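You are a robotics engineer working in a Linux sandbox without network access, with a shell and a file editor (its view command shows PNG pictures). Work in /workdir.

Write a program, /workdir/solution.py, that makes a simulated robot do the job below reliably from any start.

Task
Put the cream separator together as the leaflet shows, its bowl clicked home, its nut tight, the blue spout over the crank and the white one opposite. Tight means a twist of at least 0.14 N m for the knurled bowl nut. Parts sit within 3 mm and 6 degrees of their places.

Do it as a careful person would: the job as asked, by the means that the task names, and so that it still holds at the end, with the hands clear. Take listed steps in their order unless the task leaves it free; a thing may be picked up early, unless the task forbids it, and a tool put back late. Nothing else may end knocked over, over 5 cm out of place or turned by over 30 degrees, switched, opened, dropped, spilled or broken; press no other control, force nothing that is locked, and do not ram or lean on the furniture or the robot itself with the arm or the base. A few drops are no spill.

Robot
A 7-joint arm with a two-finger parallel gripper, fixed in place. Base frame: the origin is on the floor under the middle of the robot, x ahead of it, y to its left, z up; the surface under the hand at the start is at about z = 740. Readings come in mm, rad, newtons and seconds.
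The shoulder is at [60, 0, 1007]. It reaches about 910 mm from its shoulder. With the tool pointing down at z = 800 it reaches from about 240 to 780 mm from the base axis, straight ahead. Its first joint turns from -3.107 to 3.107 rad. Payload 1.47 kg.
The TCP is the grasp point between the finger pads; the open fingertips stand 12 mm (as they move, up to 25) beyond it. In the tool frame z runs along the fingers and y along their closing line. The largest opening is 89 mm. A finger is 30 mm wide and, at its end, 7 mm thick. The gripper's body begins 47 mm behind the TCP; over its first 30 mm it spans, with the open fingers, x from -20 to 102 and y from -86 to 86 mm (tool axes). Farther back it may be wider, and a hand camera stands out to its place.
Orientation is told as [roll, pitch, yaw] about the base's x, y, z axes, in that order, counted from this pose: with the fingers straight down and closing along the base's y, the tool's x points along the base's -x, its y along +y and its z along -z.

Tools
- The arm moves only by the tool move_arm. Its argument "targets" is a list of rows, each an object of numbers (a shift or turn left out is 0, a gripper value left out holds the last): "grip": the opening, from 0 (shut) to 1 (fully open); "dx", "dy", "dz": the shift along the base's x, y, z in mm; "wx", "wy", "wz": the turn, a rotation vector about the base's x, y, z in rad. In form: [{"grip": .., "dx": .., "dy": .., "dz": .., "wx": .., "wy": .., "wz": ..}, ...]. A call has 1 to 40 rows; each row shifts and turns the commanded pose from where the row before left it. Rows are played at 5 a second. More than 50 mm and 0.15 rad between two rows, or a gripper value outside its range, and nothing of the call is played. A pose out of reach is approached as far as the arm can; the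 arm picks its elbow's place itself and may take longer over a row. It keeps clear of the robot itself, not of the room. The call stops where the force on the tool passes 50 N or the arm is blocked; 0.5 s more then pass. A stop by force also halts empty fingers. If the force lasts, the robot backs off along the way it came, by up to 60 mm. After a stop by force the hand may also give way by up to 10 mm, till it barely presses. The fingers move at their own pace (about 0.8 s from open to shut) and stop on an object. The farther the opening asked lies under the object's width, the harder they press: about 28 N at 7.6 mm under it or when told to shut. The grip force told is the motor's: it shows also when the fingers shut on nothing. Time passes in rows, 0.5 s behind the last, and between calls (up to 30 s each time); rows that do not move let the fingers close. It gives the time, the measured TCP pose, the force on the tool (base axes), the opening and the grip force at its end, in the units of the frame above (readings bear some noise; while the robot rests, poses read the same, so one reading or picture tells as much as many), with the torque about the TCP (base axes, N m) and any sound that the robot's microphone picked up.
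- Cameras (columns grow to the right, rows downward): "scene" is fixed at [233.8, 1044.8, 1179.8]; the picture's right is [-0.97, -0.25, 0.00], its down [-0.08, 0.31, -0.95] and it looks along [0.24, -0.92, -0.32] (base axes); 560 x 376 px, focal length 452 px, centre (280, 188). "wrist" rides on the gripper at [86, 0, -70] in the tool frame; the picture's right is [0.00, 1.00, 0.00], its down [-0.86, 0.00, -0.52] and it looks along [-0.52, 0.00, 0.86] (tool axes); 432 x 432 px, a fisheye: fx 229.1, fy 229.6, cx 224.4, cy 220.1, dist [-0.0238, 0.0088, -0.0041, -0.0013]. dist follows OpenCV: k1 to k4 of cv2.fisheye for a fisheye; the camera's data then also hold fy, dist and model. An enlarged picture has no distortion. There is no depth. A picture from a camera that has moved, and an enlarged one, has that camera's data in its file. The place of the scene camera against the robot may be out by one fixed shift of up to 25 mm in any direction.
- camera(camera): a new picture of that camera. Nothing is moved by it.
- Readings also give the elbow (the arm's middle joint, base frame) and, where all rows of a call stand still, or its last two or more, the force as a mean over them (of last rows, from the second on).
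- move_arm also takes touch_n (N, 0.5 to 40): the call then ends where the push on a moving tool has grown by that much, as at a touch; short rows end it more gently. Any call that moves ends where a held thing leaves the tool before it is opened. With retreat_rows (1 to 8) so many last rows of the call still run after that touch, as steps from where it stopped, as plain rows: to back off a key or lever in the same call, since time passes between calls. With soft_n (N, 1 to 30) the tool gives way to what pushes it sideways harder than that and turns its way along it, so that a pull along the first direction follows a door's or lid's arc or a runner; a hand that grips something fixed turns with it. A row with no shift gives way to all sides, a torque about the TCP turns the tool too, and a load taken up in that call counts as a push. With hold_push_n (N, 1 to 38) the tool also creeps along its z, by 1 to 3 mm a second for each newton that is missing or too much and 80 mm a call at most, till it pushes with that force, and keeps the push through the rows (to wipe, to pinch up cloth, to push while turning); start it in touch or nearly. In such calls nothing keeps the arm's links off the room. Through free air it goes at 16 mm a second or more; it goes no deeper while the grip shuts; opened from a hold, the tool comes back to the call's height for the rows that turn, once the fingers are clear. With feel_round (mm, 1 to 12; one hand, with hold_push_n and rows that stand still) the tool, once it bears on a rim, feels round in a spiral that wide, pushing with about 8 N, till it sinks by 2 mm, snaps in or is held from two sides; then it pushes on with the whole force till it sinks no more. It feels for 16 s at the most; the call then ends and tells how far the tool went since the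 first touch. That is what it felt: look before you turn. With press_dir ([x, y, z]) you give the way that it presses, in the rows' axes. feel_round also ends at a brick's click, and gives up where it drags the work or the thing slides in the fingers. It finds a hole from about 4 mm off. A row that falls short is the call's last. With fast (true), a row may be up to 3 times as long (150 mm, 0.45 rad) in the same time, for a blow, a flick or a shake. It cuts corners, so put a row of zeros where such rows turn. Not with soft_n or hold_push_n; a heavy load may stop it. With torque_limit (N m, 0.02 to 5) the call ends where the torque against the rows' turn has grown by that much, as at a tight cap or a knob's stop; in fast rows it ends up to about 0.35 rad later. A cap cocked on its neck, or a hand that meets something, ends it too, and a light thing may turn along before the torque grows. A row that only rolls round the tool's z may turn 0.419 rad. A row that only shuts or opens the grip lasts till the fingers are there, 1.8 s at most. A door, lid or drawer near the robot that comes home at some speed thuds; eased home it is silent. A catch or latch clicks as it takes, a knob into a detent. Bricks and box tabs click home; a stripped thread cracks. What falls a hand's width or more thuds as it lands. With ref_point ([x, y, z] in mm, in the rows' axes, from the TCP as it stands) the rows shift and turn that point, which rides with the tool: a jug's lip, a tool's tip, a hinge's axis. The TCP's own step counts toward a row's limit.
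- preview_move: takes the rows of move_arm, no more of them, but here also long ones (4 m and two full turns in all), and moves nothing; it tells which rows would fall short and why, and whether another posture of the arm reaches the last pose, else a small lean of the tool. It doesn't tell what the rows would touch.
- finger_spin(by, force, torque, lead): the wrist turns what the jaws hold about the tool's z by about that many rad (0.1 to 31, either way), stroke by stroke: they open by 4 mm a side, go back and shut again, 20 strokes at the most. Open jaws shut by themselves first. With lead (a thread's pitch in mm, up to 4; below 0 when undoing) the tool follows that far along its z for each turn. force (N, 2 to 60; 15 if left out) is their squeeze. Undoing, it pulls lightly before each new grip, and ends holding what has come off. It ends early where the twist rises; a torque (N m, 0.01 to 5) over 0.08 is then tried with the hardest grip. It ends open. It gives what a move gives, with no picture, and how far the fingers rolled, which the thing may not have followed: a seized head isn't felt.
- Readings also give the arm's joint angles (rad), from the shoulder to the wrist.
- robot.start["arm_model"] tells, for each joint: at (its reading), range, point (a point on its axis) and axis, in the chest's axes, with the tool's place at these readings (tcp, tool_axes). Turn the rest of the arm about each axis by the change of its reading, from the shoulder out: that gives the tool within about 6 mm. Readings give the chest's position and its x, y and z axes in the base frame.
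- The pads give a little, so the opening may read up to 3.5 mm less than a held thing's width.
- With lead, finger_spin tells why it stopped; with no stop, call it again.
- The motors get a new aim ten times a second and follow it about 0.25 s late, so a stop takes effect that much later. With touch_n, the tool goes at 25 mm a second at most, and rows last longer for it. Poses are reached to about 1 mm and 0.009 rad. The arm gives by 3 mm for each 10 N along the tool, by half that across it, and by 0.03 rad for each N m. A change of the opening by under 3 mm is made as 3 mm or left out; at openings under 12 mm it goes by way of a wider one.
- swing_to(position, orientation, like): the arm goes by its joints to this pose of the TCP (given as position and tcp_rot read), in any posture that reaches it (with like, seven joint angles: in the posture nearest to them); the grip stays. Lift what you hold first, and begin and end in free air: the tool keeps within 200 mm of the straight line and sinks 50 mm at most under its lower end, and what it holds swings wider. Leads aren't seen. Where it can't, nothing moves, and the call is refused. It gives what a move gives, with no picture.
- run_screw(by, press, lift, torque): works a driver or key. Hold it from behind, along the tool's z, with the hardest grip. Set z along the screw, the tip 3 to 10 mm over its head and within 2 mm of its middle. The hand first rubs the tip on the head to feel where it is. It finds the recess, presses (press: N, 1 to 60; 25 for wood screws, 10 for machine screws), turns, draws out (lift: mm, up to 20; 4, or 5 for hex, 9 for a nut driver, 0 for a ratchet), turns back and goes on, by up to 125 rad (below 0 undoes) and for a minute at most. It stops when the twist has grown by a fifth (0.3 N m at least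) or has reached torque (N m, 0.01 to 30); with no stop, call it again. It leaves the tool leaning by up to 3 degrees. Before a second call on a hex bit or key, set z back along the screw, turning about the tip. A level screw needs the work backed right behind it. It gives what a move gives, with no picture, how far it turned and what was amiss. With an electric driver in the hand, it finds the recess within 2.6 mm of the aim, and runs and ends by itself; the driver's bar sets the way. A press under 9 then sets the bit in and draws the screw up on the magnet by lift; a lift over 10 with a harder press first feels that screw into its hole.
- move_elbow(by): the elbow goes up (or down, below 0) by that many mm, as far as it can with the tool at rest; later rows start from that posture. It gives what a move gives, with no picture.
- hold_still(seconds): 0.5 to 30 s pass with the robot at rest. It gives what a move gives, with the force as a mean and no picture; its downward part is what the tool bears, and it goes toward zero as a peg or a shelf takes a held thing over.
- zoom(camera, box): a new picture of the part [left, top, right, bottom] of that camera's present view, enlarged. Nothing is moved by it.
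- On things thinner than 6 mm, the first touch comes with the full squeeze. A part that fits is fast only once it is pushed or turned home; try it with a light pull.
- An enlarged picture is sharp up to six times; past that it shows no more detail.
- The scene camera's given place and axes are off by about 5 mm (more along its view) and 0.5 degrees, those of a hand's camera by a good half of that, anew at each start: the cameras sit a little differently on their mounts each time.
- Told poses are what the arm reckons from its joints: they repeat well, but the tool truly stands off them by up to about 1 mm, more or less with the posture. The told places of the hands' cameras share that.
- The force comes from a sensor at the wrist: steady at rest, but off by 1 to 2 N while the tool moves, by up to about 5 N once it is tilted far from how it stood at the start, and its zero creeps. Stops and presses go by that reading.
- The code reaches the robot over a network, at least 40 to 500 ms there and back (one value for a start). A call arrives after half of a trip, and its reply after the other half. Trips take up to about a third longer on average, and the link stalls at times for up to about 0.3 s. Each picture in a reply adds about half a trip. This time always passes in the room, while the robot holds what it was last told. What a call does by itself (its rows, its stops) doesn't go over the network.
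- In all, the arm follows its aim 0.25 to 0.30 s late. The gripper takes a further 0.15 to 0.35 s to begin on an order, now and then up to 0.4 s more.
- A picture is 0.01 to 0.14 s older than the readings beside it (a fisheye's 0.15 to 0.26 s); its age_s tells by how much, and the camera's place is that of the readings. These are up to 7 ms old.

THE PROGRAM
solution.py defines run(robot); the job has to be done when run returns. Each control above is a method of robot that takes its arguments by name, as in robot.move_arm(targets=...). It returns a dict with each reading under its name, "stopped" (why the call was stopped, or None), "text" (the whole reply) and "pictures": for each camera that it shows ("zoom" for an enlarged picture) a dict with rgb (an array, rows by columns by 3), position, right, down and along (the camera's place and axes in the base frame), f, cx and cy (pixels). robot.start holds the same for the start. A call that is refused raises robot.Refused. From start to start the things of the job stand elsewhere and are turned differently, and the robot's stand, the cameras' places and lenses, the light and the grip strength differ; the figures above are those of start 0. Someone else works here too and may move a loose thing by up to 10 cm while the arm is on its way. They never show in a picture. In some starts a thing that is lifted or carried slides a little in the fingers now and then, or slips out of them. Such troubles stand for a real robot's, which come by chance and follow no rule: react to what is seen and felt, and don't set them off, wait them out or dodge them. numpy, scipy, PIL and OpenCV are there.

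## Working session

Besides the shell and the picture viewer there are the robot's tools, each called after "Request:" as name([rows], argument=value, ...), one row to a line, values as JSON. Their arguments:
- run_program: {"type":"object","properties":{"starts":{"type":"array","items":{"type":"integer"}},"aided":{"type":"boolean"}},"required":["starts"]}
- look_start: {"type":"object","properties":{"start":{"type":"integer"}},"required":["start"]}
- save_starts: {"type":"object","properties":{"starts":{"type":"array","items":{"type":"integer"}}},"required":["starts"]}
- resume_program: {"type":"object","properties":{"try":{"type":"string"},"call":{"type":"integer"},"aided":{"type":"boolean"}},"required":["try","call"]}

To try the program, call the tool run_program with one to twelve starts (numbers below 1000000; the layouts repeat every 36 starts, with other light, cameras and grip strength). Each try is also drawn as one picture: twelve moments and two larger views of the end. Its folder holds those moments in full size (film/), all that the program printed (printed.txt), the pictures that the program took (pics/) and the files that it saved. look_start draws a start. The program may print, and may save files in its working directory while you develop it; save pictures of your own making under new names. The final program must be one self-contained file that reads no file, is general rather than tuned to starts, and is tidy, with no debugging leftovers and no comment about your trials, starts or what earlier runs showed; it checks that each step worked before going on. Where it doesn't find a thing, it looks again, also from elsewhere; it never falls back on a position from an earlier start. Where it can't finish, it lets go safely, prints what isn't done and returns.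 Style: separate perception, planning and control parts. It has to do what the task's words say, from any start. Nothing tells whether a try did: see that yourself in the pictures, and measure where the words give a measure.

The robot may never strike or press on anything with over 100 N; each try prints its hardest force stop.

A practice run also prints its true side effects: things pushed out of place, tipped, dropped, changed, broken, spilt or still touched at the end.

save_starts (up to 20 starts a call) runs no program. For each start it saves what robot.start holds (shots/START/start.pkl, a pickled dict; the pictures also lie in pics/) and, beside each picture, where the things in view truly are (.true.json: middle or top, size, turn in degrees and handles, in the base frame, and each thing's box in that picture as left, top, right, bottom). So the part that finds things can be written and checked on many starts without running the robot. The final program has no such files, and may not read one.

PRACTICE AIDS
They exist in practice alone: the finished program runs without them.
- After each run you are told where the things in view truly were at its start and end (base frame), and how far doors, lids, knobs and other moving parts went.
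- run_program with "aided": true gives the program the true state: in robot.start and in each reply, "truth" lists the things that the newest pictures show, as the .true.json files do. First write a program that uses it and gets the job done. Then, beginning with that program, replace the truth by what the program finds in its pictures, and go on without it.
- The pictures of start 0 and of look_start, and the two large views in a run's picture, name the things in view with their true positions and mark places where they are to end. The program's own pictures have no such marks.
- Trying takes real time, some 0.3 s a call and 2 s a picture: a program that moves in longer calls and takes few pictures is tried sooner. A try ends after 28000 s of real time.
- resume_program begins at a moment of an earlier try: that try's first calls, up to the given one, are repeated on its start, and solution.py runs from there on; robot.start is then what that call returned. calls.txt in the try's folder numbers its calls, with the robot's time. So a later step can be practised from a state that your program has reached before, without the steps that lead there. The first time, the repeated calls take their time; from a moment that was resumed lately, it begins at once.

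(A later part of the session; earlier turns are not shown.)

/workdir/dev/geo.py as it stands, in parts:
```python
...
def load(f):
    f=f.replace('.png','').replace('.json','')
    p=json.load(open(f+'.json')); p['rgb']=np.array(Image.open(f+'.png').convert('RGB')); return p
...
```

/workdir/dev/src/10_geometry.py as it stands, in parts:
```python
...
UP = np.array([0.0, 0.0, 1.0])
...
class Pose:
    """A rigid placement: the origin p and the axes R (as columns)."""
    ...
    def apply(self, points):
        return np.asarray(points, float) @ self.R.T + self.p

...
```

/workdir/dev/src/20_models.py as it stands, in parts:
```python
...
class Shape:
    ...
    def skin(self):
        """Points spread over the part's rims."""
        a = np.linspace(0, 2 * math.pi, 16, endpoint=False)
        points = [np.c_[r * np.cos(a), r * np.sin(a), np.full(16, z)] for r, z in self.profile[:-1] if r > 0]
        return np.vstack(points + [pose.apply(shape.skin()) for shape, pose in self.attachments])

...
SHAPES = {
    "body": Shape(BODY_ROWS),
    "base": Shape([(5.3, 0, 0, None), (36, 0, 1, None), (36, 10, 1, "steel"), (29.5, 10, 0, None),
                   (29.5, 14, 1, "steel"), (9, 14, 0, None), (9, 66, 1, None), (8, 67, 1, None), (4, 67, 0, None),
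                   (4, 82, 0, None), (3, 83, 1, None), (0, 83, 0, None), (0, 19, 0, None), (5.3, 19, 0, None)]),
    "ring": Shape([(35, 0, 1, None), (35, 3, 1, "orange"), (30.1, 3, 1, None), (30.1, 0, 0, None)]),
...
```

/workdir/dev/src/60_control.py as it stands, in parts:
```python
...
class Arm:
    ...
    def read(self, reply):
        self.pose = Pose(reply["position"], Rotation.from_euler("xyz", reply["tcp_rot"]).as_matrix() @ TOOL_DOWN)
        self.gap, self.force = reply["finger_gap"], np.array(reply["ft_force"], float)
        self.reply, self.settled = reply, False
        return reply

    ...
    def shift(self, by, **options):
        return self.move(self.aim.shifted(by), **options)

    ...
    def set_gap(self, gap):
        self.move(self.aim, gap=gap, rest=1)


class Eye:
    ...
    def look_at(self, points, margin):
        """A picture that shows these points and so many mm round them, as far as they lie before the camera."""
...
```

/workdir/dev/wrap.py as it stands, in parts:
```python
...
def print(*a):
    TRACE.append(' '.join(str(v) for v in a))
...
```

```bash
cd /workdir && cat dev/src/40_survey.py dev/src/50_planning.py
```

```text
# ======================================================================== perception: finding things on the table

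Thing = namedtuple("Thing", "kind pose score")

LEAST_SCORE = 0.13
LEANS = [turn(angle * level(k * math.pi / 5)) for angle in (0.22, 0.38) for k in range(10)]


def work_area(step):
    """Places on the table that the arm can serve."""
    x, y = np.meshgrid(np.arange(220, 960, step), np.arange(-720, 760, step))
    return np.c_[x.ravel(), y.ravel(), np.full(x.size, TABLE_Z)]


def learn_wood(picture):
    """Notes the commonest tint over the work area, which is the bare table's."""
    places = work_area(6.0)
    places = places[picture.shows(places) & (places[:, 0] > 340) & (np.abs(places[:, 1]) < 560)]
    tints = sample(picture.tints(), picture.project(places))
    warm = tints[(tints[:, 0] - tints[:, 1] > 0.15) & (tints[:, 2] > 4.2)]
    if len(warm) > 300:
        picture.rig.woods.append(np.median(warm, axis=0))


class Ground:
    """A map of the table's top: where bare wood shows, and how far each place is from what stands
    round the parts (the walls, the leaflet, a jug). As an obstacle, all that counts as high."""

    STEP = 4.0
    CORNER = np.array([0.0, -1000.0])

    def __init__(self, pictures):
        x, y = np.meshgrid(*(self.CORNER[k] + self.STEP * np.arange(n) for k, n in enumerate((290, 500))))
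        self.places = np.dstack([x, y, np.full(x.shape, TABLE_Z)])
        wood = np.max([picture.shows(self.places) * sample(picture.colour("wood"), picture.project(self.places))
                       for picture in pictures], axis=0)
        self.bare = cv2.medianBlur(np.uint8(wood > 0.5), 5)
        self.room = None

    def at(self, field, points):
        return sample(field, (points[..., :2] - self.CORNER) / self.STEP)

    def wood_round(self, thing):
        """The share of bare wood on a circle round a thing."""
        circle = (SHAPES[thing.kind].radius + 16) * np.array([level(a) for a in np.arange(24) * math.pi / 12])
        return float(self.at(np.float32(self.bare), middle_of(thing) + circle).mean())

    def fence_off(self, things):
        """Takes as taboo whatever is neither bare wood, nor one of the things, nor the robot's own side."""
        free = (self.bare > 0) | ((self.places[..., 0] < 400) & (np.abs(self.places[..., 1]) < 520))
        for thing in things:
            reach = SHAPES[thing.kind].radius + (40 if thing.kind == "body" else 15)
            free |= np.linalg.norm((self.places - middle_of(thing))[..., :2], axis=2) < reach
        taboo = cv2.morphologyEx(np.uint8(~free), cv2.MORPH_OPEN, cv2.getStructuringElement(cv2.MORPH_ELLIPSE, (9, 9)))
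        self.room = self.STEP * (cv2.distanceTransform(1 - taboo, cv2.DIST_L2, 5)
                                 - 0.3 * cv2.distanceTransform(taboo, cv2.DIST_L2, 5))

    def distance(self, points):
        return self.at(self.room, points)


def rack_under(things):
    """The board that the discs and the plug wait on, as an obstacle."""
    pegs = np.float32([thing.pose.p[:2] for thing in things if thing.kind in ("disc", "top disc", "plug")])
    (x, y), (length, width), degrees = cv2.minAreaRect(pegs)
    return Block(length + 82, width + 82, 12), Pose([x, y, TABLE_Z], turn(UP * math.radians(degrees)))


def resting(shape, R, floor, place):
    """The pose of a part that is turned by R and rests at the floor's height, its middle over this place."""
    middle = R @ [0, 0, shape.height / 2]
    return Pose([place[0] - middle[0], place[1] - middle[1], floor + shape.lowest(R)], R)


def middle_of(thing):
    return thing.pose.apply([0, 0, SHAPES[thing.kind].height / 2])


def search(kind, R, floor, pictures, places, step, count):
    """Tries a part, turned by R and resting at the floor's height, at the places; gives the best few."""
    shape, found, peaks = SHAPES[kind], [], []
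    cells = np.floor(places[:, :2] / 70).astype(int) @ [1000, 1]
    for cell in np.unique(cells):
        members = places[cells == cell]
        middle = members.mean(0)
        found.append(best_shift(shape, resting(shape, R, floor, middle), members - middle, pictures, 0.6 * step))
    for pose, score in sorted(found, key=lambda entry: -entry[1]):
        if score > 0.04 and len(peaks) < count and all(apart(pose.p, other.pose.p) > 15 for other in peaks):
            peaks.append(Thing(kind, *best_shift(shape, pose, square(step + 1, 1.0), pictures, 1.0)))
    return peaks


def best_lean(thing, pictures):
    """The same part propped up on something low at one side, where that fits the pictures better."""
    shape = SHAPES[thing.kind]
    tries = [best_shift(shape, resting(shape, R, TABLE_Z, middle_of(thing)), square(12, 2.0), pictures, 1.2)
             for R in LEANS]
    pose, _ = max(tries, key=lambda entry: entry[1])
    pose, _ = fit(shape, pose, pictures, [3, 3, 1, 0.1, 0.1, 0])
    pose, score = best_shift(shape, pose, square(1, 1.0), pictures, 1.0)
    return Thing(thing.kind, pose, score) if score > 1.1 * thing.score and pose.tilt > 0.08 else thing


def with_turn(thing, pictures):
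    """The same thing with its crank or tube turned as the pictures show."""
    marks = MARKED.get(thing.kind)
    if marks is None:
        return thing
    scores, turns = [], np.linspace(-math.pi, math.pi, 180, endpoint=False)
    for angle in turns:
        pose = Pose(thing.pose.p, turn_onto(UP, thing.pose.axis) @ turn(UP * angle))
        edge, colour, _ = np.mean([match(shape, pose @ at, np.zeros((1, 3)), pictures, 1.5)
                                   for shape, at in marks.attachments], axis=0)
        scores.append(edge + 0.5 * colour)
    pose = Pose(thing.pose.p, turn_onto(UP, thing.pose.axis) @ turn(UP * turns[np.argmax(scores)]))
    return thing._replace(pose=fit(marks, pose, pictures, [0.3, 0.3, 0, 0, 0, 0.05])[0])


def overlap(a, b):
    return apart(middle_of(a), middle_of(b)) < max(SHAPES[a.kind].radius, SHAPES[b.kind].radius)


def choose(candidates, wanted, known):
    """The best candidates that overlap neither each other nor known things, as many of a kind as are wanted."""
    chosen = []
    for thing in sorted(candidates, key=lambda thing: -thing.score):
        room = wanted[thing.kind] - sum(other.kind == thing.kind for other in chosen)
        if room > 0 and thing.score > LEAST_SCORE and not any(overlap(thing, other) for other in chosen + known):
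            chosen.append(thing)
    return chosen


def survey(pictures, ground, wanted, known=()):
    """Finds the wanted things (a count for each kind) in the pictures, beside those that are known."""
    places, known, candidates = work_area(5.0), list(known), []
    places = places[np.any([picture.shows(places) for picture in pictures], axis=0)]
    for kind in wanted:
        floor = TABLE_Z + REST_HEIGHT.get(kind, 0)
        candidates += search(kind, np.eye(3), floor, pictures, places, 5.0, 24 if kind == "carrier" else 14)
    candidates = [thing._replace(score=thing.score * min(1, 0.3 + 2 * ground.wood_round(thing)))
                  for thing in candidates]
    others = choose([thing for thing in candidates if thing.kind != "carrier"], wanted, known)
    free = [thing for thing in candidates
            if thing.kind == "carrier" and not any(overlap(thing, other) for other in others + known)]
    candidates += [best_lean(thing, pictures) for thing in sorted(free, key=lambda thing: -thing.score)[:4]]
    return [with_turn(thing, pictures) for thing in choose(candidates, wanted, known)]


def is_gone(thing, pictures):
    """Whether the pictures show a thing's place without it."""
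    edge, _, count = match(SHAPES[thing.kind], thing.pose, square(3, 1.0), pictures, 1.0)
    return count.max() > 0.7 and edge.max() < 0.5 * min(thing.score, 0.4)


# ======================================================================== planning

class ArmModel:
    """The arm's joints, to tell what it reaches and in which posture (with the elbow up)."""

    MOVED = [0, 1, 3, 4, 5, 6]

    def __init__(self, start):
        model, chest = start["arm_model"], np.array(start["chest position"])
        self.zero, self.limits = np.array(model["at"]), np.array(model["range"])
        self.points, self.axes = np.array(model["point"]) + chest, unit(np.array(model["axis"]))
        self.tool = Pose(np.array(model["tcp"]) + chest, np.array(model["tool_axes"]).T)
        self.shoulder = self.points[1]

    def outward(self, place):
        """The bearing of a place from the shoulder."""
        return bearing(place - self.shoulder)

    def forward(self, joints):
        """The tool's pose at these joint angles, and each joint's point and axis."""
        moved, points, axes = Pose([0, 0, 0]), [], []
        for point, axis, rotation in zip(self.points, self.axes, turn(self.axes * (joints - self.zero)[:, None])):
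            points.append(moved.apply(point))
            axes.append(moved.R @ axis)
            moved = moved @ Pose(point - rotation @ point, rotation)
        return moved @ self.tool, np.array(points), np.array(axes)

    def solve(self, pose):
        """The joint angles that give this pose with room to spare, or None."""
        outward = self.outward(pose.p)
        joints = np.array([outward, 0.3, 0, 1.6, 0, 1.3, wrap(outward - bearing(pose.R[:, 0]))])
        for _ in range(30):
            tool, points, axes = self.forward(joints)
            error = np.r_[pose.p - tool.p, 300 * turn_vector(pose.R @ tool.R.T)]
            if np.linalg.norm(error) < 0.5:
                inside = np.all(joints > self.limits[:, 0] + 0.1) and np.all(joints < self.limits[:, 1] - 0.1)
                return joints if inside and joints[3] > 0.6 else None
            jacobian = np.c_[np.cross(axes, tool.p - points), 300 * axes].T[:, self.MOVED]
            step = np.linalg.solve(jacobian.T @ jacobian + 100 * np.eye(6), jacobian.T @ error)
            joints[self.MOVED] += step * min(1, 0.5 / np.abs(step).max())
        return None

    def reaches(self, *poses):
        return all(self.solve(pose) is not None for pose in poses)


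def lattice(xs, ys, zs):
    return np.stack(np.meshgrid(xs, ys, zs), -1).reshape(-1, 3).astype(float)


def hand_points(gap):
    """Points over the hand at this opening, in the tool's frame."""
    tip, half = finger_reach(gap), gap / 2
    finger = np.vstack([lattice([-15, -5, 5, 15], [0, 7], [0, -14, -28, -41]), lattice([-7, 7], [14], [-12, -26, -41]),
                        lattice([-14, 0, 14], [20], [-48]), lattice([-7, 7], [32], [-58]),
                        lattice([-7, 7], [46], [-68, -85])]) + [0, half, tip]
    return np.vstack([finger, finger * [1, -1, 1],
                      lattice(np.linspace(-25, 25, 5), np.linspace(-52, 52, 9), [-46]),
                      lattice([-32, 0, 32], [-52, -26, 0, 26, 52], [-75, -110, -155]),
                      lattice([-60, -45], [-18, 0, 18], [-75, -118]),
                      lattice([75, 92, 108], [-16, 0, 16], [-62, -100]), lattice([55], [0], [-105]),
                      lattice([-45, 0, 45], [-45, 0, 45], [-200, -280])])


def clearance(points, obstacles):
    return min(float(solid.distance(pose.inverse().apply(points)).min()) for solid, pose in obstacles)


# How each part is taken: the height of the fingertips over its foot, its width there, how much wider the
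# fingers come down, and for a part that is pinched by its wall that wall's radius and slope.
Grip = namedtuple("Grip", "tips width spare wall slope", defaults=(0.0, 0.0))
GRIPS = {
    "base": Grip(24, 18, 22),
    "ring": Grip(-3, 70, 14),
    "carrier": Grip(18, 25, 16),
    "disc": Grip(-3, 54, 12),
    "top disc": Grip(13.5, 31, 14),
    "hood": Grip(12, 68, 16),
    "nut": Grip(3.5, 31, 14),
    "white spout": Grip(38, 6, 7, 53),
    "blue spout": Grip(20, 6, 7, 53),
    "chamber": Grip(28, 6, 9, 40.5),
    "float": Grip(10.5, 13, 16),
    "tank": Grip(58, 5, 12, 73, 0.14),
    "plug": Grip(84, 21.6, 18),
}
HOVER = 55.0


def grasp_pose(thing, heading, tip, side):
    """The tool's pose that takes a thing with the camera toward the heading, the fingers tipped that way
    by an angle, and (for a wall) the thing's middle to that side of them."""
    grip, upright = GRIPS[thing.kind], turn_onto(UP, thing.pose.axis)
    out = level(heading + side * math.pi / 2)
    R = lean(bearing(-out), grip.slope) @ lean(heading, tip) @ tool_axes(heading)
    end = grip.wall * out + UP * (grip.tips + 15 * math.sin(abs(tip))) + 6 * math.sin(tip) * level(heading)
    return Pose(thing.pose.p, upright) @ Pose(end - R[:, 2] * finger_reach(grip.width), R)


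def hover_pose(thing, grasp):
    """Where the tool waits over a grasp, with the thing in full view."""
    return grasp.shifted(thing.pose.axis * (SHAPES[thing.kind].height - GRIPS[thing.kind].tips + HOVER))


def plan_grasp(model, thing, obstacles, usable):
    """The (heading, tip, side) that takes a thing with most room for the hand and least tipping,
    among those that the arm reaches and that usable (given the part's pose in the tool's frame) accepts."""
    grip, outward = GRIPS[thing.kind], model.outward(thing.pose.p)
    hand = hand_points(grip.width + grip.spare)
    marks = [(shape, thing.pose @ at) for shape, at in MARKED.get(thing.kind, SHAPES[thing.kind]).attachments]
    near = [(solid, pose) for solid, pose in obstacles if solid.distance(pose.inverse().apply([thing.pose.p]))[0] < 260]
    options = []
    for heading in outward + np.linspace(-2.75, 2.75, 23):
        for tip in (0, 0.15, 0.3, 0.45, 0.6, -0.15, -0.3):
            for side in ((1, -1) if grip.wall else (0,)):
                grasp = grasp_pose(thing, heading, tip, side)
                points = np.vstack([grasp.apply(hand) + thing.pose.axis * rise for rise in (0, 25, 55)])
                room = clearance(points, near + marks) if near + marks else math.inf
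                worth = min(room, 8) + 0.25 * min(room, 30) - 12 * abs(tip) - 3 * (tip != 0) - abs(heading - outward)
                if points[:, 2].min() > TABLE_Z + 2:
                    options.append((worth, room, (heading, tip, side)))
    for _, room, choice in sorted(options, reverse=True):
        grasp = grasp_pose(thing, *choice)
        if model.reaches(grasp, hover_pose(thing, grasp)) and usable(grasp.inverse() @ thing.pose):
            return choice, room
    return None, -math.inf


def plan_route(model, start, goal, load, height, obstacles):
    """Two poses, high enough and drawn in toward the shoulder as far as needed, between which the arm can swing
    with its load (points in the tool's frame) over the given height and clear of the obstacles."""
    def waypoint(pose, radius):
        inward = max(0.0, apart(pose.p, model.shoulder) - radius) * level(model.outward(pose.p))
        return pose.shifted(UP * max(0.0, height - pose.apply(load)[:, 2].min()) - inward)

    best = (-math.inf, None)
    for radius in (620, 540, 460, 380):
        ends = [waypoint(start, radius), waypoint(goal, radius)]
        first, last = (model.solve(end) for end in ends)
        if first is not None and last is not None:
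            path = [model.forward(first + share * (last - first))[0] for share in np.linspace(0, 1, 25)]
            room = clearance(np.vstack([pose.apply(load) for pose in path]), obstacles)
            best = max(best, (room, ends), key=lambda entry: entry[0])
            if room > 20:
                break
    return best[1]


def plan_free_spot(model, ground, radius, obstacles, toward):
    """A place on the bare table, in easy reach, with much room for a part and the hand."""
    places = ground.places[::3, ::3].reshape(-1, 3)
    wood = ground.at(ground.STEP * cv2.distanceTransform(ground.bare, cv2.DIST_L2, 5), places)
    reach = np.linalg.norm((places - model.shoulder)[:, :2], axis=1)
    places = places[(wood > radius + 15) & (reach < 660) & (places[:, 0] > 410) & (np.abs(places[:, 1]) < 520)]
    room = np.min([solid.distance(pose.inverse().apply(places + UP * rise))
                   for solid, pose in obstacles for rise in (10, 90)], axis=0)
    worth = np.minimum(room - radius, 70) - 0.03 * np.linalg.norm(places - toward, axis=1)
    return places[worth.argmax()] if len(places) else None
```

```bash
cd /workdir && cat dev/src/60_control.py dev/src/70_job.py dev/exp1.py dev/wrap.py dev/build.py dev/lib.py dev/show.py dev/tr.sh; cat /tmp/e.py | tail -40
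```

```text
# ======================================================================== control: the arm and its camera

class Trouble(Exception):
    """A step that cannot be done."""


class Arm:
    """Moves the tool and keeps track of where it is told to be (aim) and where it is (pose)."""

    OPENING = 88.8

    def __init__(self, robot):
        self.robot, self.model = robot, ArmModel(robot.start)
        self.read(robot.start)
        self.aim = self.pose

    def read(self, reply):
        self.pose = Pose(reply["position"], Rotation.from_euler("xyz", reply["tcp_rot"]).as_matrix() @ TOOL_DOWN)
        self.gap, self.force = reply["finger_gap"], np.array(reply["ft_force"], float)
        self.reply, self.settled = reply, False
        return reply

    def swing(self, goal):
        """Goes to a pose by the joints, through free air."""
        joints = self.model.solve(goal)
        if joints is None:
            raise Trouble("a pose is out of reach")
        angles = Rotation.from_matrix(goal.R @ TOOL_DOWN).as_euler("xyz")
        self.read(self.robot.swing_to(position=goal.p.tolist(), orientation=angles.tolist(), like=joints.tolist()))
        self.aim = goal
        if np.linalg.norm(self.pose.p - goal.p) > 8:
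            self.aim = self.pose
            raise Trouble("the arm was stopped on its way")

    def move(self, goal, step=40.0, gap=None, rest=0, **options):
        """Goes straight to a pose, in rows of this length; tells whether it got there without a stop."""
        shift, rotation = goal.p - self.aim.p, turn_vector(goal.R @ self.aim.R.T)
        count = int(np.clip(math.ceil(max(np.linalg.norm(shift) / step, np.linalg.norm(rotation) / 0.12)), 1, 40 - rest))
        row = dict(zip(("dx", "dy", "dz", "wx", "wy", "wz"), (np.r_[shift, rotation] / count).tolist()))
        if gap is not None:
            row["grip"] = float(np.clip(gap / self.OPENING, 0, 1))
        reply = self.read(self.robot.move_arm(targets=[row] * count + [{"dz": 0.0}] * rest, **options))
        if not reply["stopped"]:
            self.aim = goal
        elif "row's line" in reply["stopped"]:
            share = np.clip((self.pose.p - self.aim.p) @ shift / max(shift @ shift, 1e-9), 0, 1)
            self.aim = Pose(self.aim.p + share * shift, turn(share * rotation) @ self.aim.R)
        else:
            self.aim = self.pose
        return not reply["stopped"]

    def shift(self, by, **options):
        return self.move(self.aim.shifted(by), **options)

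    def settle_at(self, goal):
        """Brings the tool exactly to a pose near by, making up for what the arm falls short."""
        self.move(goal)
        for _ in range(3):
            error = goal.p - self.pose.p
            if np.linalg.norm(error[:2]) < 0.4:
                break
            self.shift(error)

    def set_gap(self, gap):
        self.move(self.aim, gap=gap, rest=1)


class Eye:
    """Takes enlarged pictures with the wrist camera."""

    def __init__(self, robot, arm):
        self.robot, self.arm, self.rig = robot, arm, Rig()
        self.lens = robot.start["pictures"]["wrist"]
        self.size = np.array(np.shape(self.lens["rgb"])[1::-1])

    def zoom(self, middle, half):
        if not self.arm.settled:
            time.sleep(0.3)
            self.arm.settled = True
        middle = np.clip(middle, half, self.size - half)
        box = [int(round(v)) for v in (*(middle - half), *(middle + half))]
        data = self.robot.zoom(camera="wrist", box=box)["pictures"]["zoom"]
        return Picture(data, self.rig, self.arm.pose, self.arm.gap)

    def look_ahead(self):
        """A wide picture of what lies before the fingers."""
        return self.zoom(np.array([self.lens["cx"], self.lens["cy"] - 25]), np.array([110, 110]))

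    def look_at(self, points, margin):
        """A picture that shows these points and so many mm round them, as far as they lie before the camera."""
        lens, local = self.lens, (self.arm.pose @ MOUNT).inverse().apply(points)
        angle = np.arctan2(np.linalg.norm(local[:, :2], axis=1), local[:, 2])[:, None]
        bent = angle * (1 + sum(k * angle ** (2 * n + 2) for n, k in enumerate(lens["dist"])))
        spots = bent * unit(local[:, :2]) * [lens["f"], lens["fy"]]
        border = lens["f"] * margin / np.linalg.norm(local.mean(0))
        low, high = np.maximum(spots.min(0) - border, [-160, -160]), np.minimum(spots.max(0) + border, [160, 75])
        return self.zoom([lens["cx"], lens["cy"]] + (low + high) / 2, np.maximum((high - low) / 2, 36))


# ======================================================================== the job

ORDER = (["base", "ring", "carrier"] + ["disc"] * DISC_COUNT
         + ["top disc", "hood", "nut", "white spout", "blue spout", "chamber", "float", "tank", "plug"])

# Views over the table, as (bearing from the shoulder, distance, height, outward lean).
OVERVIEW = ([(a, 430, 1070, 0.3) for a in (0.95, 0.48, 0, -0.45, -0.9)]
            + [(-0.78, 590, 1060, 0.62)] + [(a, 630, 1060, 0.54) for a in (-0.5, -0.17, 0.17, 0.55, 0.95)])


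class Job:
    def __init__(self, robot):
        self.arm = Arm(robot)
        self.model, self.eye = self.arm.model, Eye(robot, self.arm)
        self.ground = self.machine = self.rack = None
        self.loose, self.mounted = [], []

    def view_pose(self, angle, distance, height, tip):
        place = self.model.shoulder * [1, 1, 0] + distance * level(angle) + height * UP
        return Pose(place, lean(angle, tip) @ tool_axes(angle))

    def get_ready(self):
        """Looks over the table, finds the machine, calibrates the camera on it, then finds the parts."""
        pictures = []
        for view in OVERVIEW:
            self.arm.swing(self.view_pose(*view))
            pictures.append(self.eye.look_ahead())
            learn_wood(pictures[-1])
        found = survey(pictures, Ground(pictures), Counter(["body"]))
        if not found:
            raise Trouble("the separator's body is not to be seen")
        body, close = found[0], []
        for k, angle in enumerate(np.linspace(-2.6, 2.6, 6)):
            top = body.pose.apply([0, 0, 130])
            self.arm.swing(Pose(top + UP * (120, 70)[k % 2], tool_axes(self.model.outward(top) + angle)))
            rim = body.pose.apply(SHAPES["body"].skin())
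            close.append(self.eye.look_at(rim[rim[:, 2] > TABLE_Z + 110], 12))
        pose, share = calibrate(self.eye.rig, SHAPES["body"], body.pose, close)
        for picture in pictures + close:
            picture.place()
        body = with_turn(body._replace(pose=pose), pictures)
        self.machine = Pose(pose.p, body.pose.R)
        self.ground = Ground(pictures)
        self.loose = survey(pictures, self.ground, Counter(ORDER), [body])
        self.ground.fence_off(self.loose + [body])
        self.rack = rack_under(self.loose)
        print("calibrated", share, self.machine.p, self.eye.rig.seat.p, turn_vector(self.eye.rig.seat.R))

    def obstacles(self, but=None):
        things = [thing for thing in self.loose + self.mounted if thing is not but]
        return ([(OUTLINES.get(thing.kind, SHAPES[thing.kind]), thing.pose) for thing in things]
                + [(OUTLINES["body"], self.machine), self.rack, (self.ground, Pose([0, 0, 0]))])

    def top_of(self, things):
        return max([self.machine.p[2] + SHAPES["body"].height]
                   + [thing.pose.p[2] + SHAPES[thing.kind].height for thing in things])

    def travel(self, goal, held=None, gap=None):
        """Goes up, swings over and comes down to a pose, with what is held."""
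        arm, load = self.arm, hand_points(max(self.arm.gap, gap or 0))
        if held:
            load = np.vstack([load, held.pose.apply(MARKED.get(held.kind, SHAPES[held.kind]).skin())])
        route = plan_route(self.model, arm.aim, goal, load, self.top_of(self.mounted) + 40, self.obstacles())
        if route is None:
            raise Trouble("there is no way to a place")
        arm.move(route[0], gap=gap)
        arm.swing(route[1])
        if np.linalg.norm(goal.p - route[1].p) > 0.5:
            arm.move(goal)

    def look_for(self, kind, near):
        """Looks for a part that is not where it was: from over that place first, then over the whole table."""
        outward, distance = self.model.outward(near), apart(near, self.model.shoulder)
        local = [(outward + side, float(np.clip(distance - 190, 330, 630)), 1070, 0.3 + 0.24 * (distance > 700))
                 for side in (-0.1, 0.1)]
        for views in (local, OVERVIEW):
            pictures = []
            for view in views:
                self.travel(self.view_pose(*view), gap=Arm.OPENING)
                pictures.append(self.eye.look_ahead())
            self.loose = [thing for thing in self.loose if not is_gone(thing, pictures)]
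            missing = Counter(ORDER) - Counter(thing.kind for thing in self.loose + self.mounted)
            self.loose += survey(pictures, self.ground, missing, self.loose + [Thing("body", self.machine, 1)])
            if any(thing.kind == kind for thing in self.loose):
                return
        raise Trouble(f"the {kind} is not to be seen")
def desc(p): return '%s tilt %.1f (%.3f %.3f) yaw %.1f'%(p.p,math.degrees(p.tilt),p.axis[0],p.axis[1],math.degrees(bearing(p.R[:,0])))
def xsee(job,thing):
    kind=thing.kind; sh=MARKED.get(kind,SHAPES[kind])
    pic=job.eye.look_at(thing.pose.apply(sh.skin()),12)
    pose,sc=best_shift(sh,thing.pose,square(8,1.0),[pic],0.7)
    p3,share=fit(sh,pose,[pic],[2,2,2,0,0,0.05*(kind in MARKED)])
    pose,share=fit(sh,pose,[pic],[2,2,0,0,0,0.05*(kind in MARKED)])
    print('seen',desc(pose),'free',p3.p,'was',thing.pose.p,'%.2f %.2f'%(sc,share))
    return thing._replace(pose=pose) if share>0.5 and sc>0.15 else None
def xpick(job,kind,squeeze=0):
    arm,eye=job.arm,job.eye; TAG[0]=kind; grip=GRIPS[kind]
    for attempt in range(3):
        thing=min([t for t in job.loose if t.kind==kind],key=lambda t:apart(t.pose.p,job.machine.p))
        choice,room=plan_grasp(job.model,thing,job.obstacles(thing),lambda p:True)
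        print('--',kind,'choice',np.array(choice),'room %.1f'%room)
        job.loose.remove(thing); old=thing
        job.travel(hover_pose(thing,grasp_pose(thing,*choice)),gap=grip.width+grip.spare)
        thing=xsee(job,thing)
        if thing:
            g=grasp_pose(thing,*choice)
            arm.move(hover_pose(thing,g).shifted(-UP*(HOVER-12)))
            ok=arm.move(g,step=5,touch_n=4)
            thing=xsee(job,thing)
            if thing and ok: break
            arm.move(hover_pose(old,g))
        job.look_for(kind,old.pose.p)
    arm.set_gap(squeeze)
    assert arm.gap>0.5
    held=Thing(kind,arm.pose.inverse()@thing.pose,1)
    arm.shift(UP*20,step=7); arm.shift(UP*50)
    return held
def xinhand(job,held):
    arm,eye=job.arm,job.eye; sh=MARKED.get(held.kind,SHAPES[held.kind])
    pic=eye.look_at((arm.pose@held.pose).apply(sh.skin()),8)
    exp=pic.tool@held.pose
    pose,share=fit(sh,exp,[pic],[2,2,2,0.05,0.05,0.05*(held.kind in MARKED)],2.5)
    new=pic.tool.inverse()@pose
    print('in hand',held.pose.p,'->',new.p,'turn',turn_vector(new.R@held.pose.R.T)*57.3,'share %.2f'%share,'world',desc(pose),'tool-told',pic.tool.p-arm.pose.p)
    assert share>0.4
    return held._replace(pose=new),pose
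def xover(job,held,yaw=None,above=15):
    arm=job.arm; z=job.top_of(job.mounted)+above
    def goal(held):
        if yaw is None:
            R=tool_axes(job.model.outward(job.machine.p))@held.pose.R; R=turn_onto(R[:,2],UP)@R
        else: R=job.machine.R@turn(UP*yaw)
        return Pose([*job.machine.p[:2],z],R)@held.pose.inverse()
    job.travel(goal(held),held)
    for k in range(3):
        held,pose=xinhand(job,held)
        err=job.machine.p-pose.p; err[2]=0
        print('err',err)
        if np.linalg.norm(err)<0.4 and pose.tilt<0.015: break
        want=Pose([*job.machine.p[:2],pose.p[2]],turn_onto(pose.axis,UP)@pose.R if yaw is None else job.machine.R@turn(UP*yaw))
        if k<2: arm.move(want@pose.inverse()@arm.aim)
    job.held=held
    return held
def foot(job,held): return (job.arm.pose@held.pose).p[2]-740
def xdown(job,held,z,touch,step=3,**kw):
    arm=job.arm
    ok=arm.shift(-UP*((arm.aim@held.pose).p[2]-740-z),step=step,touch_n=touch,**kw)
    print('foot %.1f'%foot(job,held)); return ok
def xleave(job,held,rise=50):
    arm,eye=job.arm,job.eye; kind=held.kind; grip=GRIPS[kind]; pose=arm.pose@held.pose; s0=SHAPES[kind]; sh=MARKED.get(kind,s0)
    arm.set_gap(grip.width+grip.spare*0.7); arm.shift(UP*(s0.height-grip.tips+rise))
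    pic=eye.look_at(pose.apply(sh.skin()),15)
    pose=Pose([*job.machine.p[:2],pose.p[2]],turn_onto(pose.axis,UP)@pose.R)
    pose,sc=best_shift(sh,pose,np.arange(-12,6,0.5)[:,None]*UP,[pic],0.5)
    pose,share=fit(sh,pose,[pic],[1,1,2,0.03,0.03,0.05*(kind in MARKED)],0.8)
    print('! seated',kind,desc(Pose(pose.p-job.machine.p,job.machine.R.T@pose.R)),'%.2f %.2f'%(sc,share))
    job.mounted.append(Thing(kind,pose,share))


# ---------------------------------------------------------------- dev wrapper
import pickle, base64, zlib, traceback
np.set_printoptions(precision=2, suppress=True, linewidth=200)
LOG = []
TRACE = []
_print = print
def print(*a):
    TRACE.append(' '.join(str(v) for v in a))
TAG = ['']
class Traced:
    def __init__(s, robot, n0=0):
        s._r = robot; s.start = robot.start; s.Refused = robot.Refused; s.n = n0
    def __getattr__(s, name):
        f = getattr(s._r, name)
        def call(**kw):
            s.n += 1
            r = f(**kw)
            if name in ('zoom', 'camera'):
                return r
            if 'position' in r:
                o = {k: (np.round(v, 2).tolist() if not isinstance(v, bool) else v) for k, v in kw.items() if k not in ('targets', 'like', 'position', 'orientation')}
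                if 'targets' in kw:
                    d = np.sum([[t.get(k, 0) for k in ('dx', 'dy', 'dz')] for t in kw['targets']], 0); o['d'] = np.round(d, 1).tolist()
                    if 'grip' in kw['targets'][0]: o['g'] = round(kw['targets'][0]['grip'] * 88.8, 1)
                extra = [l for l in r['text'].split('\n') if not any(l.startswith(k) for k in ('time', 'position', 'tcp_rot', 'ft_force', 'torque:', 'finger_gap', 'grasp_force', 'joint', 'elbow', 'chest'))]
                print(' #%d' % s.n, name[:5], o, 't%.0f' % r['time'], r['position'], 'F', r['ft_force'], 'T', r['torque'], 'gap', r['finger_gap'], r['grasp_force'], ' | '.join(extra).replace("the force on the tool changed by as much as was asked; the commanded pose now lies on the row's line, as far along as the tool got", 'TOUCH')[:400])
            return r
        return call
_zoom = Eye.zoom
def _logged(self, middle, half):
    p = _zoom(self, middle, half)
    LOG.append(dict(n=self.robot.n, tag=TAG[0], jpg=cv2.imencode('.png', p.rgb)[1], f=p.f, centre=p.centre, told=(p.told.p, p.told.R), tool=(self.arm.pose.p, self.arm.pose.R), gap=p.gap))
    p.entry = LOG[-1]
    print(' #%d picture %d' % (self.robot.n, len(LOG) - 1))
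    return p
Eye.zoom = _logged
_fit = fit
def fit(shape, pose, pictures, slack, reach=1.5):
    r = _fit(shape, pose, pictures, slack, reach)
    name = [('M' if d is MARKED else 'S', k) for d in (SHAPES, MARKED) for k, v in d.items() if v is shape]
    for p in pictures:
        if len(pictures) < 4 and name and hasattr(p, 'entry'): p.entry['items'] = [(name[0], r[0].p, r[0].R, r[1], pose.p, pose.R)]
    return r
def freeze(o):
    if isinstance(o, Pose): return ('Pose', o.p, o.R)
    if isinstance(o, Thing): return ('Thing', [freeze(v) for v in o])
    if isinstance(o, (Block, Ground, Rig)): return ('Obj', type(o).__name__, {k: freeze(v) for k, v in o.__dict__.items() if k != 'places'})
    if isinstance(o, list): return ('list', [freeze(v) for v in o])
    if isinstance(o, tuple): return ('tuple', [freeze(v) for v in o])
    return ('raw', o)
def thaw(t):
    if t[0] == 'Pose': return Pose(t[1], t[2])
    if t[0] == 'Thing': return Thing(*[thaw(v) for v in t[1]])
    if t[0] == 'Obj':
        o = object.__new__(globals()[t[1]]); o.__dict__.update({k: thaw(v) for k, v in t[2].items()})
        if t[1] == 'Ground':
            x, y = np.meshgrid(*(o.CORNER[k] + o.STEP * np.arange(n) for k, n in enumerate((290, 500)))); o.places = np.dstack([x, y, np.full(x.shape, TABLE_Z)])
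        return o
    if t[0] == 'list': return [thaw(v) for v in t[1]]
    if t[0] == 'tuple': return tuple(thaw(v) for v in t[1])
    return t[1]
STATES = {}
def checkpoint(job, name):
    job.arm.read(job.arm.robot.hold_still(seconds=0.5))
    st = {k: freeze(v) for k, v in job.__dict__.items() if k not in ('arm', 'eye', 'model')}
    STATES[name] = zlib.compress(pickle.dumps(dict(job=st, rig=freeze(job.eye.rig), aim=freeze(job.arm.aim), n=job.arm.robot.n, start0=START0)))
    print('== checkpoint', name, 'call', job.arm.robot.n)
def make_job(robot):
    global START0
    if RESUME is None:
        w = robot.start['pictures']['wrist']
        START0 = {'arm_model': robot.start['arm_model'], 'chest position': robot.start['chest position'], 'pictures': {'wrist': {**{k: w[k] for k in ('f', 'fy', 'cx', 'cy', 'dist')}, 'rgb': np.zeros((432, 432, 3), np.uint8)}}}
        return Job(Traced(robot))
    st = pickle.loads(zlib.decompress(base64.b64decode(RESUME))); START0 = st['start0']
    t = Traced(robot, st['n']); t.start = {**robot.start, **START0}
    job = Job(t)
    job.__dict__.update({k: thaw(v) for k, v in st['job'].items()}); job.eye.rig = thaw(st['rig']); job.arm.aim = thaw(st['aim'])
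    return job
def run(robot):
    job = make_job(robot)
    try:
        experiment(job)
    except Exception:
        print(traceback.format_exc())
    open('trace.txt', 'w').write('\n'.join(TRACE) + '\n')
    _print('\n'.join(l[:200] for l in TRACE if l.startswith('!') or 'Traceback' in l))
    pickle.dump(dict(log=LOG, states=STATES, rig=freeze(job.eye.rig)), open('log.pkl', 'wb'))
"""build.py final | build.py dev exp.py [run checkpoint]"""
import sys,glob,pickle,base64,zlib
src=''.join(open(f).read() for f in sorted(glob.glob('/workdir/dev/src/*.py')))
if sys.argv[1]=='dev':
    res=None
    if len(sys.argv)>3:
        z=pickle.load(open(f'/workdir/runs/{sys.argv[3]}/log.pkl','rb'))['states'][sys.argv[4]]
        res=base64.b64encode(z).decode(); print('resume at call',pickle.loads(zlib.decompress(z))['n'])
    src+=open('/workdir/dev/wrap.py').read()+f'\nRESUME={res!r}\n'+open(sys.argv[2]).read()
compile(src,'solution.py','exec')
open('/workdir/solution.py','w').write(src)
import glob,pickle,json,time
for _f in sorted(glob.glob('/workdir/dev/src/[0-8]*.py')): exec(compile(open(_f).read(),_f,'exec'))
from PIL import Image
np.set_printoptions(precision=2,suppress=True,linewidth=200)
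def tile(ims,out='/tmp/m.png',cols=4,sc=1):
    ims=[cv2.resize(i,None,fx=sc,fy=sc,interpolation=cv2.INTER_AREA) for i in ims] if sc!=1 else ims
    H=max(i.shape[0] for i in ims);W=max(i.shape[1] for i in ims)
    M=np.zeros((H*((len(ims)+cols-1)//cols),W*cols,3),np.uint8)
    for k,i in enumerate(ims): M[k//cols*H:k//cols*H+i.shape[0],k%cols*W:k%cols*W+i.shape[1]]=i
    Image.fromarray(M).save(out)
def draw(pic,items,text=''):
    im=pic.rgb.copy()
    for k,(shape,pose) in enumerate(items):
        P,T=edge_model(shape,pose,pic,2.5)
        for (u,v) in pic.project(P[pic.shows(P)]): cv2.circle(im,(int(u*16),int(v*16)),12,[(0,255,0),(255,0,255),(0,255,255)][k%3],-1,cv2.LINE_AA,4)
    cv2.putText(im,text,(4,16),cv2.FONT_HERSHEY_SIMPLEX,0.5,(255,255,0),1,cv2.LINE_AA)
    return im
def loadlog(run,tag=None):
    log=pickle.load(open(f'/workdir/runs/{run}/log.pkl','rb')); rig=Rig()
    pics=[Picture(l['pic'],rig,Pose(l['p'],l['R']),l['gap']) for l in log]
    for p,l in zip(pics,log): p.place(); p.tag=l['tag']
    return rig,pics
def truth(s):
    T={}
    for f in glob.glob(f'/workdir/shots/{s%36}/pics/*.true.json'):
        for t in json.load(open(f))['things']: T[(t['name'],tuple(t['centre']))]=t
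    nm={'bowl ring':'ring','disc carrier':'carrier','separator disc':'disc','bowl hood':'hood','skim milk spout':'white spout','cream spout':'blue spout','float chamber':'chamber','milk float':'float','milk tank':'tank'}
    out=[]
    for t in T.values():
        c=np.array(t['centre']); n=nm.get(t['name'],t['name'])
        if 'spout' in n: c=c+34.5*level(math.radians(t['yaw']))*(1 if n[0]=='w' else -1)
        out.append((n,c,t))
    return out

def loadrun(run,prior=None):
    D=pickle.load(open(glob.glob(f'/workdir/runs/{run}*/log.pkl')[0],'rb')); rig=Rig(); pics=[]
    for l in D['log']:
        R=l['told'][1]
        d=dict(rgb=cv2.imdecode(l['jpg'],1),f=l['f'],cx=l['centre'][0]+.5,cy=l['centre'][1]+.5,position=l['told'][0],right=R[:,0],down=R[:,1],along=R[:,2])
        p=Picture(d,rig,Pose(*l['tool']),l['gap']); p.tag=l['tag']; p.n=l['n']; p.items=l.get('items',[]); pics.append(p)
    r=D['rig'][2]; rig.seat=Pose(*r['seat'][1:]); rig.woods=[v[1] for v in r['woods'][1]]; rig.offset=r['offset'][1]
    for p in pics: p.place()
    return rig,pics
"""show.py run first last [cols] [scale]: pictures of a run with their last fit drawn"""
exec(open('/workdir/dev/lib.py').read())
import sys
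rig,pics=loadrun(sys.argv[1])
idx=[int(v) for v in sys.argv[2].split(',')] if ',' in sys.argv[2] else range(*[int(v) for v in sys.argv[2].split(':')])
ims=[]
for i in idx:
    if i>=len(pics): break
    p=pics[i]; it=[((MARKED if n[0]=='M' else SHAPES)[n[1]],Pose(a,b)) for n,a,b,*_ in p.items]
    ims.append(draw(p,it,'%d %s '%(i,p.tag)+' '.join('%s %.2f'%(t[0][1],t[3]) for t in p.items)))
tile(ims,'/tmp/m.png',int(sys.argv[3]) if len(sys.argv)>3 else 4,float(sys.argv[4]) if len(sys.argv)>4 else 1)
#!/bin/bash
# tr.sh run : compact trace
cat /workdir/runs/$1*/trace.txt | grep -v 'yaw 0.0 0\.[0-9]*$' | sed -e "s/ mean force: \[[^]]*\]//" -e "s/ T \[[^]]*\]//" -e "s/'//g" -e 's/move_ //' -e 's/tilt 0.0 (0.000 0.000) yaw 0.0 //' -e 's/stopped in row [0-9]*: //'| cut -c1-${2:-240}
        if yaw is None:
            R=tool_axes(job.model.outward(job.machine.p))@held.pose.R; R=turn_onto(R[:,2],UP)@R
        else: R=job.machine.R@turn(UP*yaw)
        return Pose([*job.machine.p[:2],z],R)@held.pose.inverse()
    job.travel(goal(held),held)
    for k in range(3):
        held,pose=xinhand(job,held)
        err=job.machine.p-pose.p; err[2]=0
        print('err',err)
        if np.linalg.norm(err)<0.4 and pose.tilt<0.015: break
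        want=Pose([*job.machine.p[:2],pose.p[2]],turn_onto(pose.axis,UP)@pose.R if yaw is None else job.machine.R@turn(UP*yaw))
        if k<2: arm.move(want@pose.inverse()@arm.aim)
    job.held=held
    return held
def foot(job,held): return (job.arm.pose@held.pose).p[2]-740
def xdown(job,held,z,touch,step=3,**kw):
    arm=job.arm
    ok=arm.shift(-UP*((arm.aim@held.pose).p[2]-740-z),step=step,touch_n=touch,**kw)
    print('foot %.1f'%foot(job,held)); return ok
def xleave(job,held,rise=50):
    arm,eye=job.arm,job.eye; kind=held.kind; grip=GRIPS[kind]; pose=arm.pose@held.pose; s0=SHAPES[kind]; sh=MARKED.get(kind,s0)
    arm.set_gap(grip.width+grip.spare*0.7); arm.shift(UP*(s0.height-grip.tips+rise))
    pic=eye.look_at(pose.apply(sh.skin()),15)
    pose=Pose([*job.machine.p[:2],pose.p[2]],turn_onto(pose.axis,UP)@pose.R)
    pose,sc=best_shift(sh,pose,np.arange(-12,6,0.5)[:,None]*UP,[pic],0.5)
    pose,share=fit(sh,pose,[pic],[1,1,2,0.03,0.03,0.05*(kind in MARKED)],0.8)
    print('! seated',kind,desc(Pose(pose.p-job.machine.p,job.machine.R.T@pose.R)),'%.2f %.2f'%(sc,share))
    job.mounted.append(Thing(kind,pose,share))
def experiment(job):
    arm=job.arm
    arm.aim=arm.pose
    pts=Pose([381.6,241.1,752]).apply(SHAPES['ring'].skin())
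    arm.shift(-UP*5,touch_n=4)
    arm.set_gap(63)
    job.eye.look_at(pts,15)
    arm.read(arm.robot.hold_still(seconds=8))
    job.eye.look_at(pts,15)
    for k in range(6):
        arm.shift(UP*(2+k))
        job.eye.look_at(pts+UP*2*k,15)
```

View /workdir/start0/pics/000_scene.png

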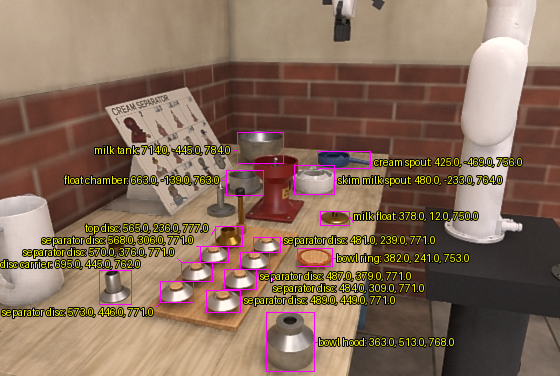

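```bash
cd /workdir && ls runs && dev/tr.sh 017 && python3 dev/show.py 017 0:8 4 0.7; ls runs/017*/ runs/017*/film; grep -l ring shots/0/pics/*.true.json; python3 -c "
import json,glob
for f in glob.glob('/workdir/shots/0/pics/*.true.json'):
    d=json.load(open(f))
    print(d.keys())
    for t in d['things']:
        if 'ring' in t['name']: print(t)
"
```

```text
002_start0
003_start0
004_start0
005_start0
006_start0
007_start0
008_start0
008_start1
008_start2
008_start3
008_start4
008_start5
008_start6
008_start7
008_start8
008_start9
009_start0
010_start0
011_start0
012_start0
013_start0
014_start0
015_start0
016_start0
017_start0
 #58 {touch_n: 4, d: [0.0, 0.0, -5.0]} t125 [381.8, 241.4, 762.4] F [0.0, 0.1, 0.0] gap 84.0 0.1 
 #59 {d: [0.0, 0.0, 0.0], g: 63.0} t128 [381.8, 241.4, 762.6] F [-0.2, 0.1, 0.1] gap 69.7 17.1
 #60 picture 0
 #61 hold_ {seconds: 8} t137 [381.8, 241.4, 762.6] F [0.0, 0.2, -0.1] gap 69.7 17.3
 #62 picture 1
 #63 {d: [0.0, 0.0, 2.0]} t140 [381.8, 241.2, 764.5] F [-0.2, 0.0, -0.4] gap 69.2 18.7 
 #64 picture 2
 #65 {d: [0.0, 0.0, 3.0]} t142 [382.1, 241.2, 768.0] F [-0.3, 0.0, -0.1] gap 65.1 5.9 
 #66 picture 3
 #67 {d: [0.0, 0.0, 4.0]} t144 [381.6, 240.9, 771.9] F [0.1, 0.3, -0.3] gap 66.5 6.7 
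 #68 picture 4
 #69 {d: [0.0, 0.0, 5.0]} t147 [381.5, 241.1, 776.3] F [-0.1, 0.1, -0.1] gap 62.3 0.1 the held thing left the tool; the commanded pose is now the measured one
 #70 picture 5
 #71 {d: [0.0, 0.0, 6.0]} t149 [381.6, 240.8, 782.6] F [0.0, 0.2, -0.2] gap 62.3 0.1 
 #72 picture 6
 #73 {d: [0.0, 0.0, 7.0]} t151 [381.4, 240.9, 789.6] F [-0.1, 0.2, -0.1] gap 62.3 0.2 
 #74 picture 7
runs/017_start0/:
calls.txt
film
film.png
log.pkl
pics
printed.txt
solution.py
trace.txt

runs/017_start0/film:
00_122s.png
01_122s.png
02_137s.png
03_137s.png
04_137s.png
05_137s.png
06_145s.png
07_145s.png
08_145s.png
09_145s.png
10_152s.png
11_152s.png
shots/0/pics/000_scene.true.json
shots/0/pics/000_wrist.true.json
dict_keys(['time_s', 'things'])
{'name': 'bowl ring', 'centre': [382.0, 241.0, 753.0], 'size': [70.0, 70.0, 3.0], 'yaw': -85.0, 'tilt': 0, 'foot_top_z': [752.0, 755.0], 'box': [404, 129, 427, 161]}
dict_keys(['time_s', 'things'])
{'name': 'bowl ring', 'centre': [382.0, 241.0, 753.0], 'size': [70.0, 70.0, 3.0], 'yaw': -85.0, 'tilt': 0, 'foot_top_z': [752.0, 755.0], 'box': [297, 248, 332, 266]}
```

View /tmp/m.png

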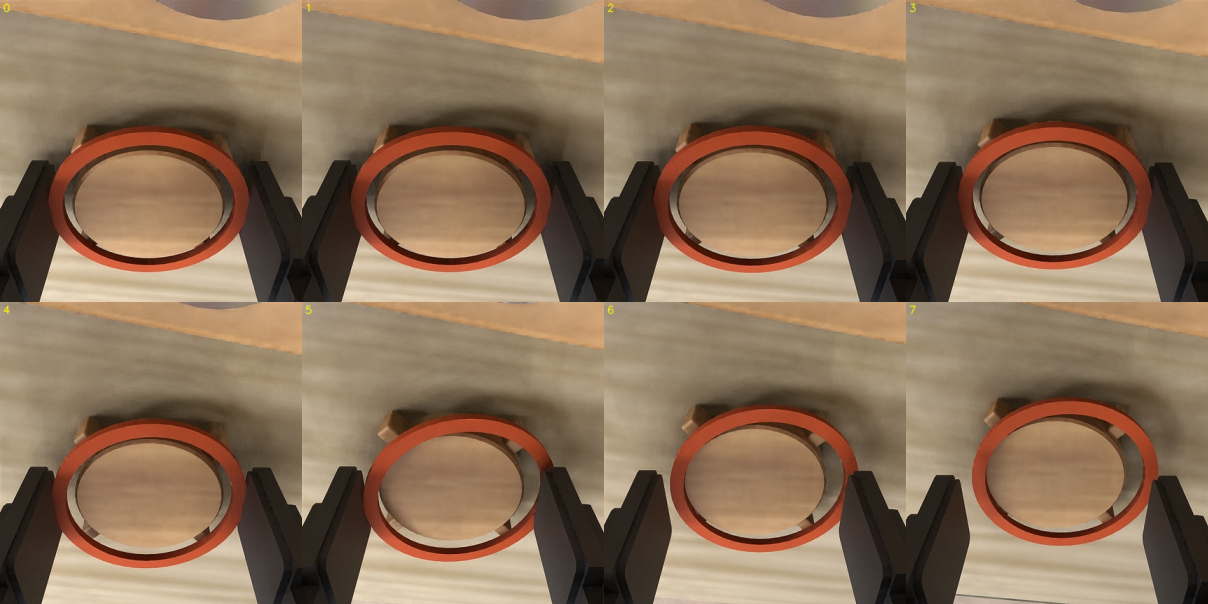

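```bash
cd /workdir && cat dev/exp1.py > /tmp/e.py && cat >> /tmp/e.py <<'E'
def experiment(job):
    arm=job.arm
    arm.aim=arm.pose
    pts=Pose([381.6,241.1,752]).apply(SHAPES['ring'].skin())
    arm.shift(-UP*5,touch_n=4)
    arm.set_gap(0)
    job.eye.look_at(pts,15)
    for k in range(6):
        arm.shift(UP*(2+k))
        job.eye.look_at(pts+UP*(2+k)*(k+1)*0.6,15)
    arm.read(arm.robot.hold_still(seconds=4))
    job.eye.look_at(pts+UP*25,15)
E
python3 dev/build.py dev /tmp/e.py 014_start0 base
```

```text
resume at call 57
```

Request:
resume_program(try="015_start0", call=63)

```text
start 0: the program ran to its end; ended at 150 s after 17 calls; force stops 0; side effects: sep block is still touched; picture: runs/018_start0/film.png
truly, at the start (base frame, mm): bowl ring middle [382.0, 241.0, 753.0], turned -85.0 degrees; disc carrier middle [695.0, 445.0, 762.0], turned 166.0 degrees; separator disc middle [489.0, 449.0, 771.0], turned -92.0 degrees; separator disc middle [487.0, 379.0, 771.0], turned -92.0 degrees; separator disc middle [484.0, 309.0, 771.0], turned -92.0 degrees; separator disc middle [481.0, 239.0, 771.0], turned -92.0 degrees; separator disc middle [573.0, 446.0, 771.0], turned -92.0 degrees; separator disc middle [570.0, 376.0, 771.0], turned -92.0 degrees; separator disc middle [568.0, 306.0, 771.0], turned -92.0 degrees; top disc middle [565.0, 236.0, 777.0], turned -92.0 degrees; bowl hood middle [363.0, 513.0, 768.0], turned -34.0 degrees; skim milk spout middle [480.0, -233.0, 764.0], turned 102.0 degrees; cream spout middle [425.0, -469.0, 756.0], turned 175.0 degrees; float chamber middle [663.0, -139.0, 763.0], turned -8.0 degrees; milk float middle [378.0, 12.0, 750.0], turned 79.0 degrees; milk tank middle [714.0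, -445.0, 784.0], turned 153.0 degrees
truly, at the end (base frame, mm): bowl ring middle [384.0, 241.0, 773.0], turned -92.0 degrees; disc carrier middle [695.0, 445.0, 762.0], turned 166.0 degrees; separator disc middle [489.0, 449.0, 771.0], turned -92.0 degrees; separator disc middle [487.0, 379.0, 771.0], turned -92.0 degrees; separator disc middle [484.0, 309.0, 771.0], turned -92.0 degrees; separator disc middle [481.0, 239.0, 771.0], turned -92.0 degrees; separator disc middle [573.0, 446.0, 771.0], turned -92.0 degrees; separator disc middle [570.0, 376.0, 771.0], turned -92.0 degrees; separator disc middle [568.0, 306.0, 771.0], turned -92.0 degrees; top disc middle [565.0, 236.0, 777.0], turned -92.0 degrees; bowl hood middle [363.0, 513.0, 768.0], turned -34.0 degrees; cream spout middle [425.0, -469.0, 756.0], turned 175.0 degrees; float chamber middle [663.0, -139.0, 763.0], turned -8.0 degrees; milk float middle [378.0, 12.0, 750.0], turned 79.0 degrees; milk tank middle [714.0, -445.0, 784.0], turned 153.0 degrees; tap plug middle [562.0, 166.0, 804.0], turned -92.0 degrees
```

```bash
cd /workdir && dev/tr.sh 018 && python3 dev/show.py 018 0:8 4 0.7
```

```text
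 #58 {touch_n: 4, d: [0.0, 0.0, -5.0]} t125 [381.8, 241.4, 762.4] F [0.0, 0.1, 0.0] gap 84.0 0.1 
 #59 {d: [0.0, 0.0, 0.0], g: 0.0} t127 [381.8, 241.4, 762.7] F [-0.1, 0.2, -0.1] gap 69.7 28.1
 #60 picture 0
 #61 {d: [0.0, 0.0, 2.0]} t131 [382.0, 241.3, 764.7] F [0.0, 0.0, -0.2] gap 69.2 28.5 
 #62 picture 1
 #63 {d: [0.0, 0.0, 3.0]} t134 [382.1, 241.4, 767.4] F [-0.5, -0.1, -0.3] gap 64.9 27.1 
 #64 picture 2
 #65 {d: [0.0, 0.0, 4.0]} t137 [382.3, 241.1, 772.8] F [-0.5, -0.4, 2.9] gap 54.1 27.3 
 #66 picture 3
 #67 {d: [0.0, 0.0, 5.0]} t139 [381.5, 241.5, 776.9] F [-0.2, 0.2, -0.5] gap 54.1 27.2 
 #68 picture 4
 #69 {d: [0.0, 0.0, 6.0]} t141 [381.2, 241.7, 782.4] F [-0.1, -0.1, -0.6] gap 54.1 28.0 
 #70 picture 5
 #71 {d: [0.0, 0.0, 7.0]} t143 [381.3, 241.6, 789.6] F [0.0, 0.0, -0.4] gap 54.1 27.8 
 #72 picture 6
 #73 hold_ {seconds: 4} t149 [381.3, 241.6, 789.4] F [0.1, 0.1, -0.4] gap 54.1 27.8
 #74 picture 7
```

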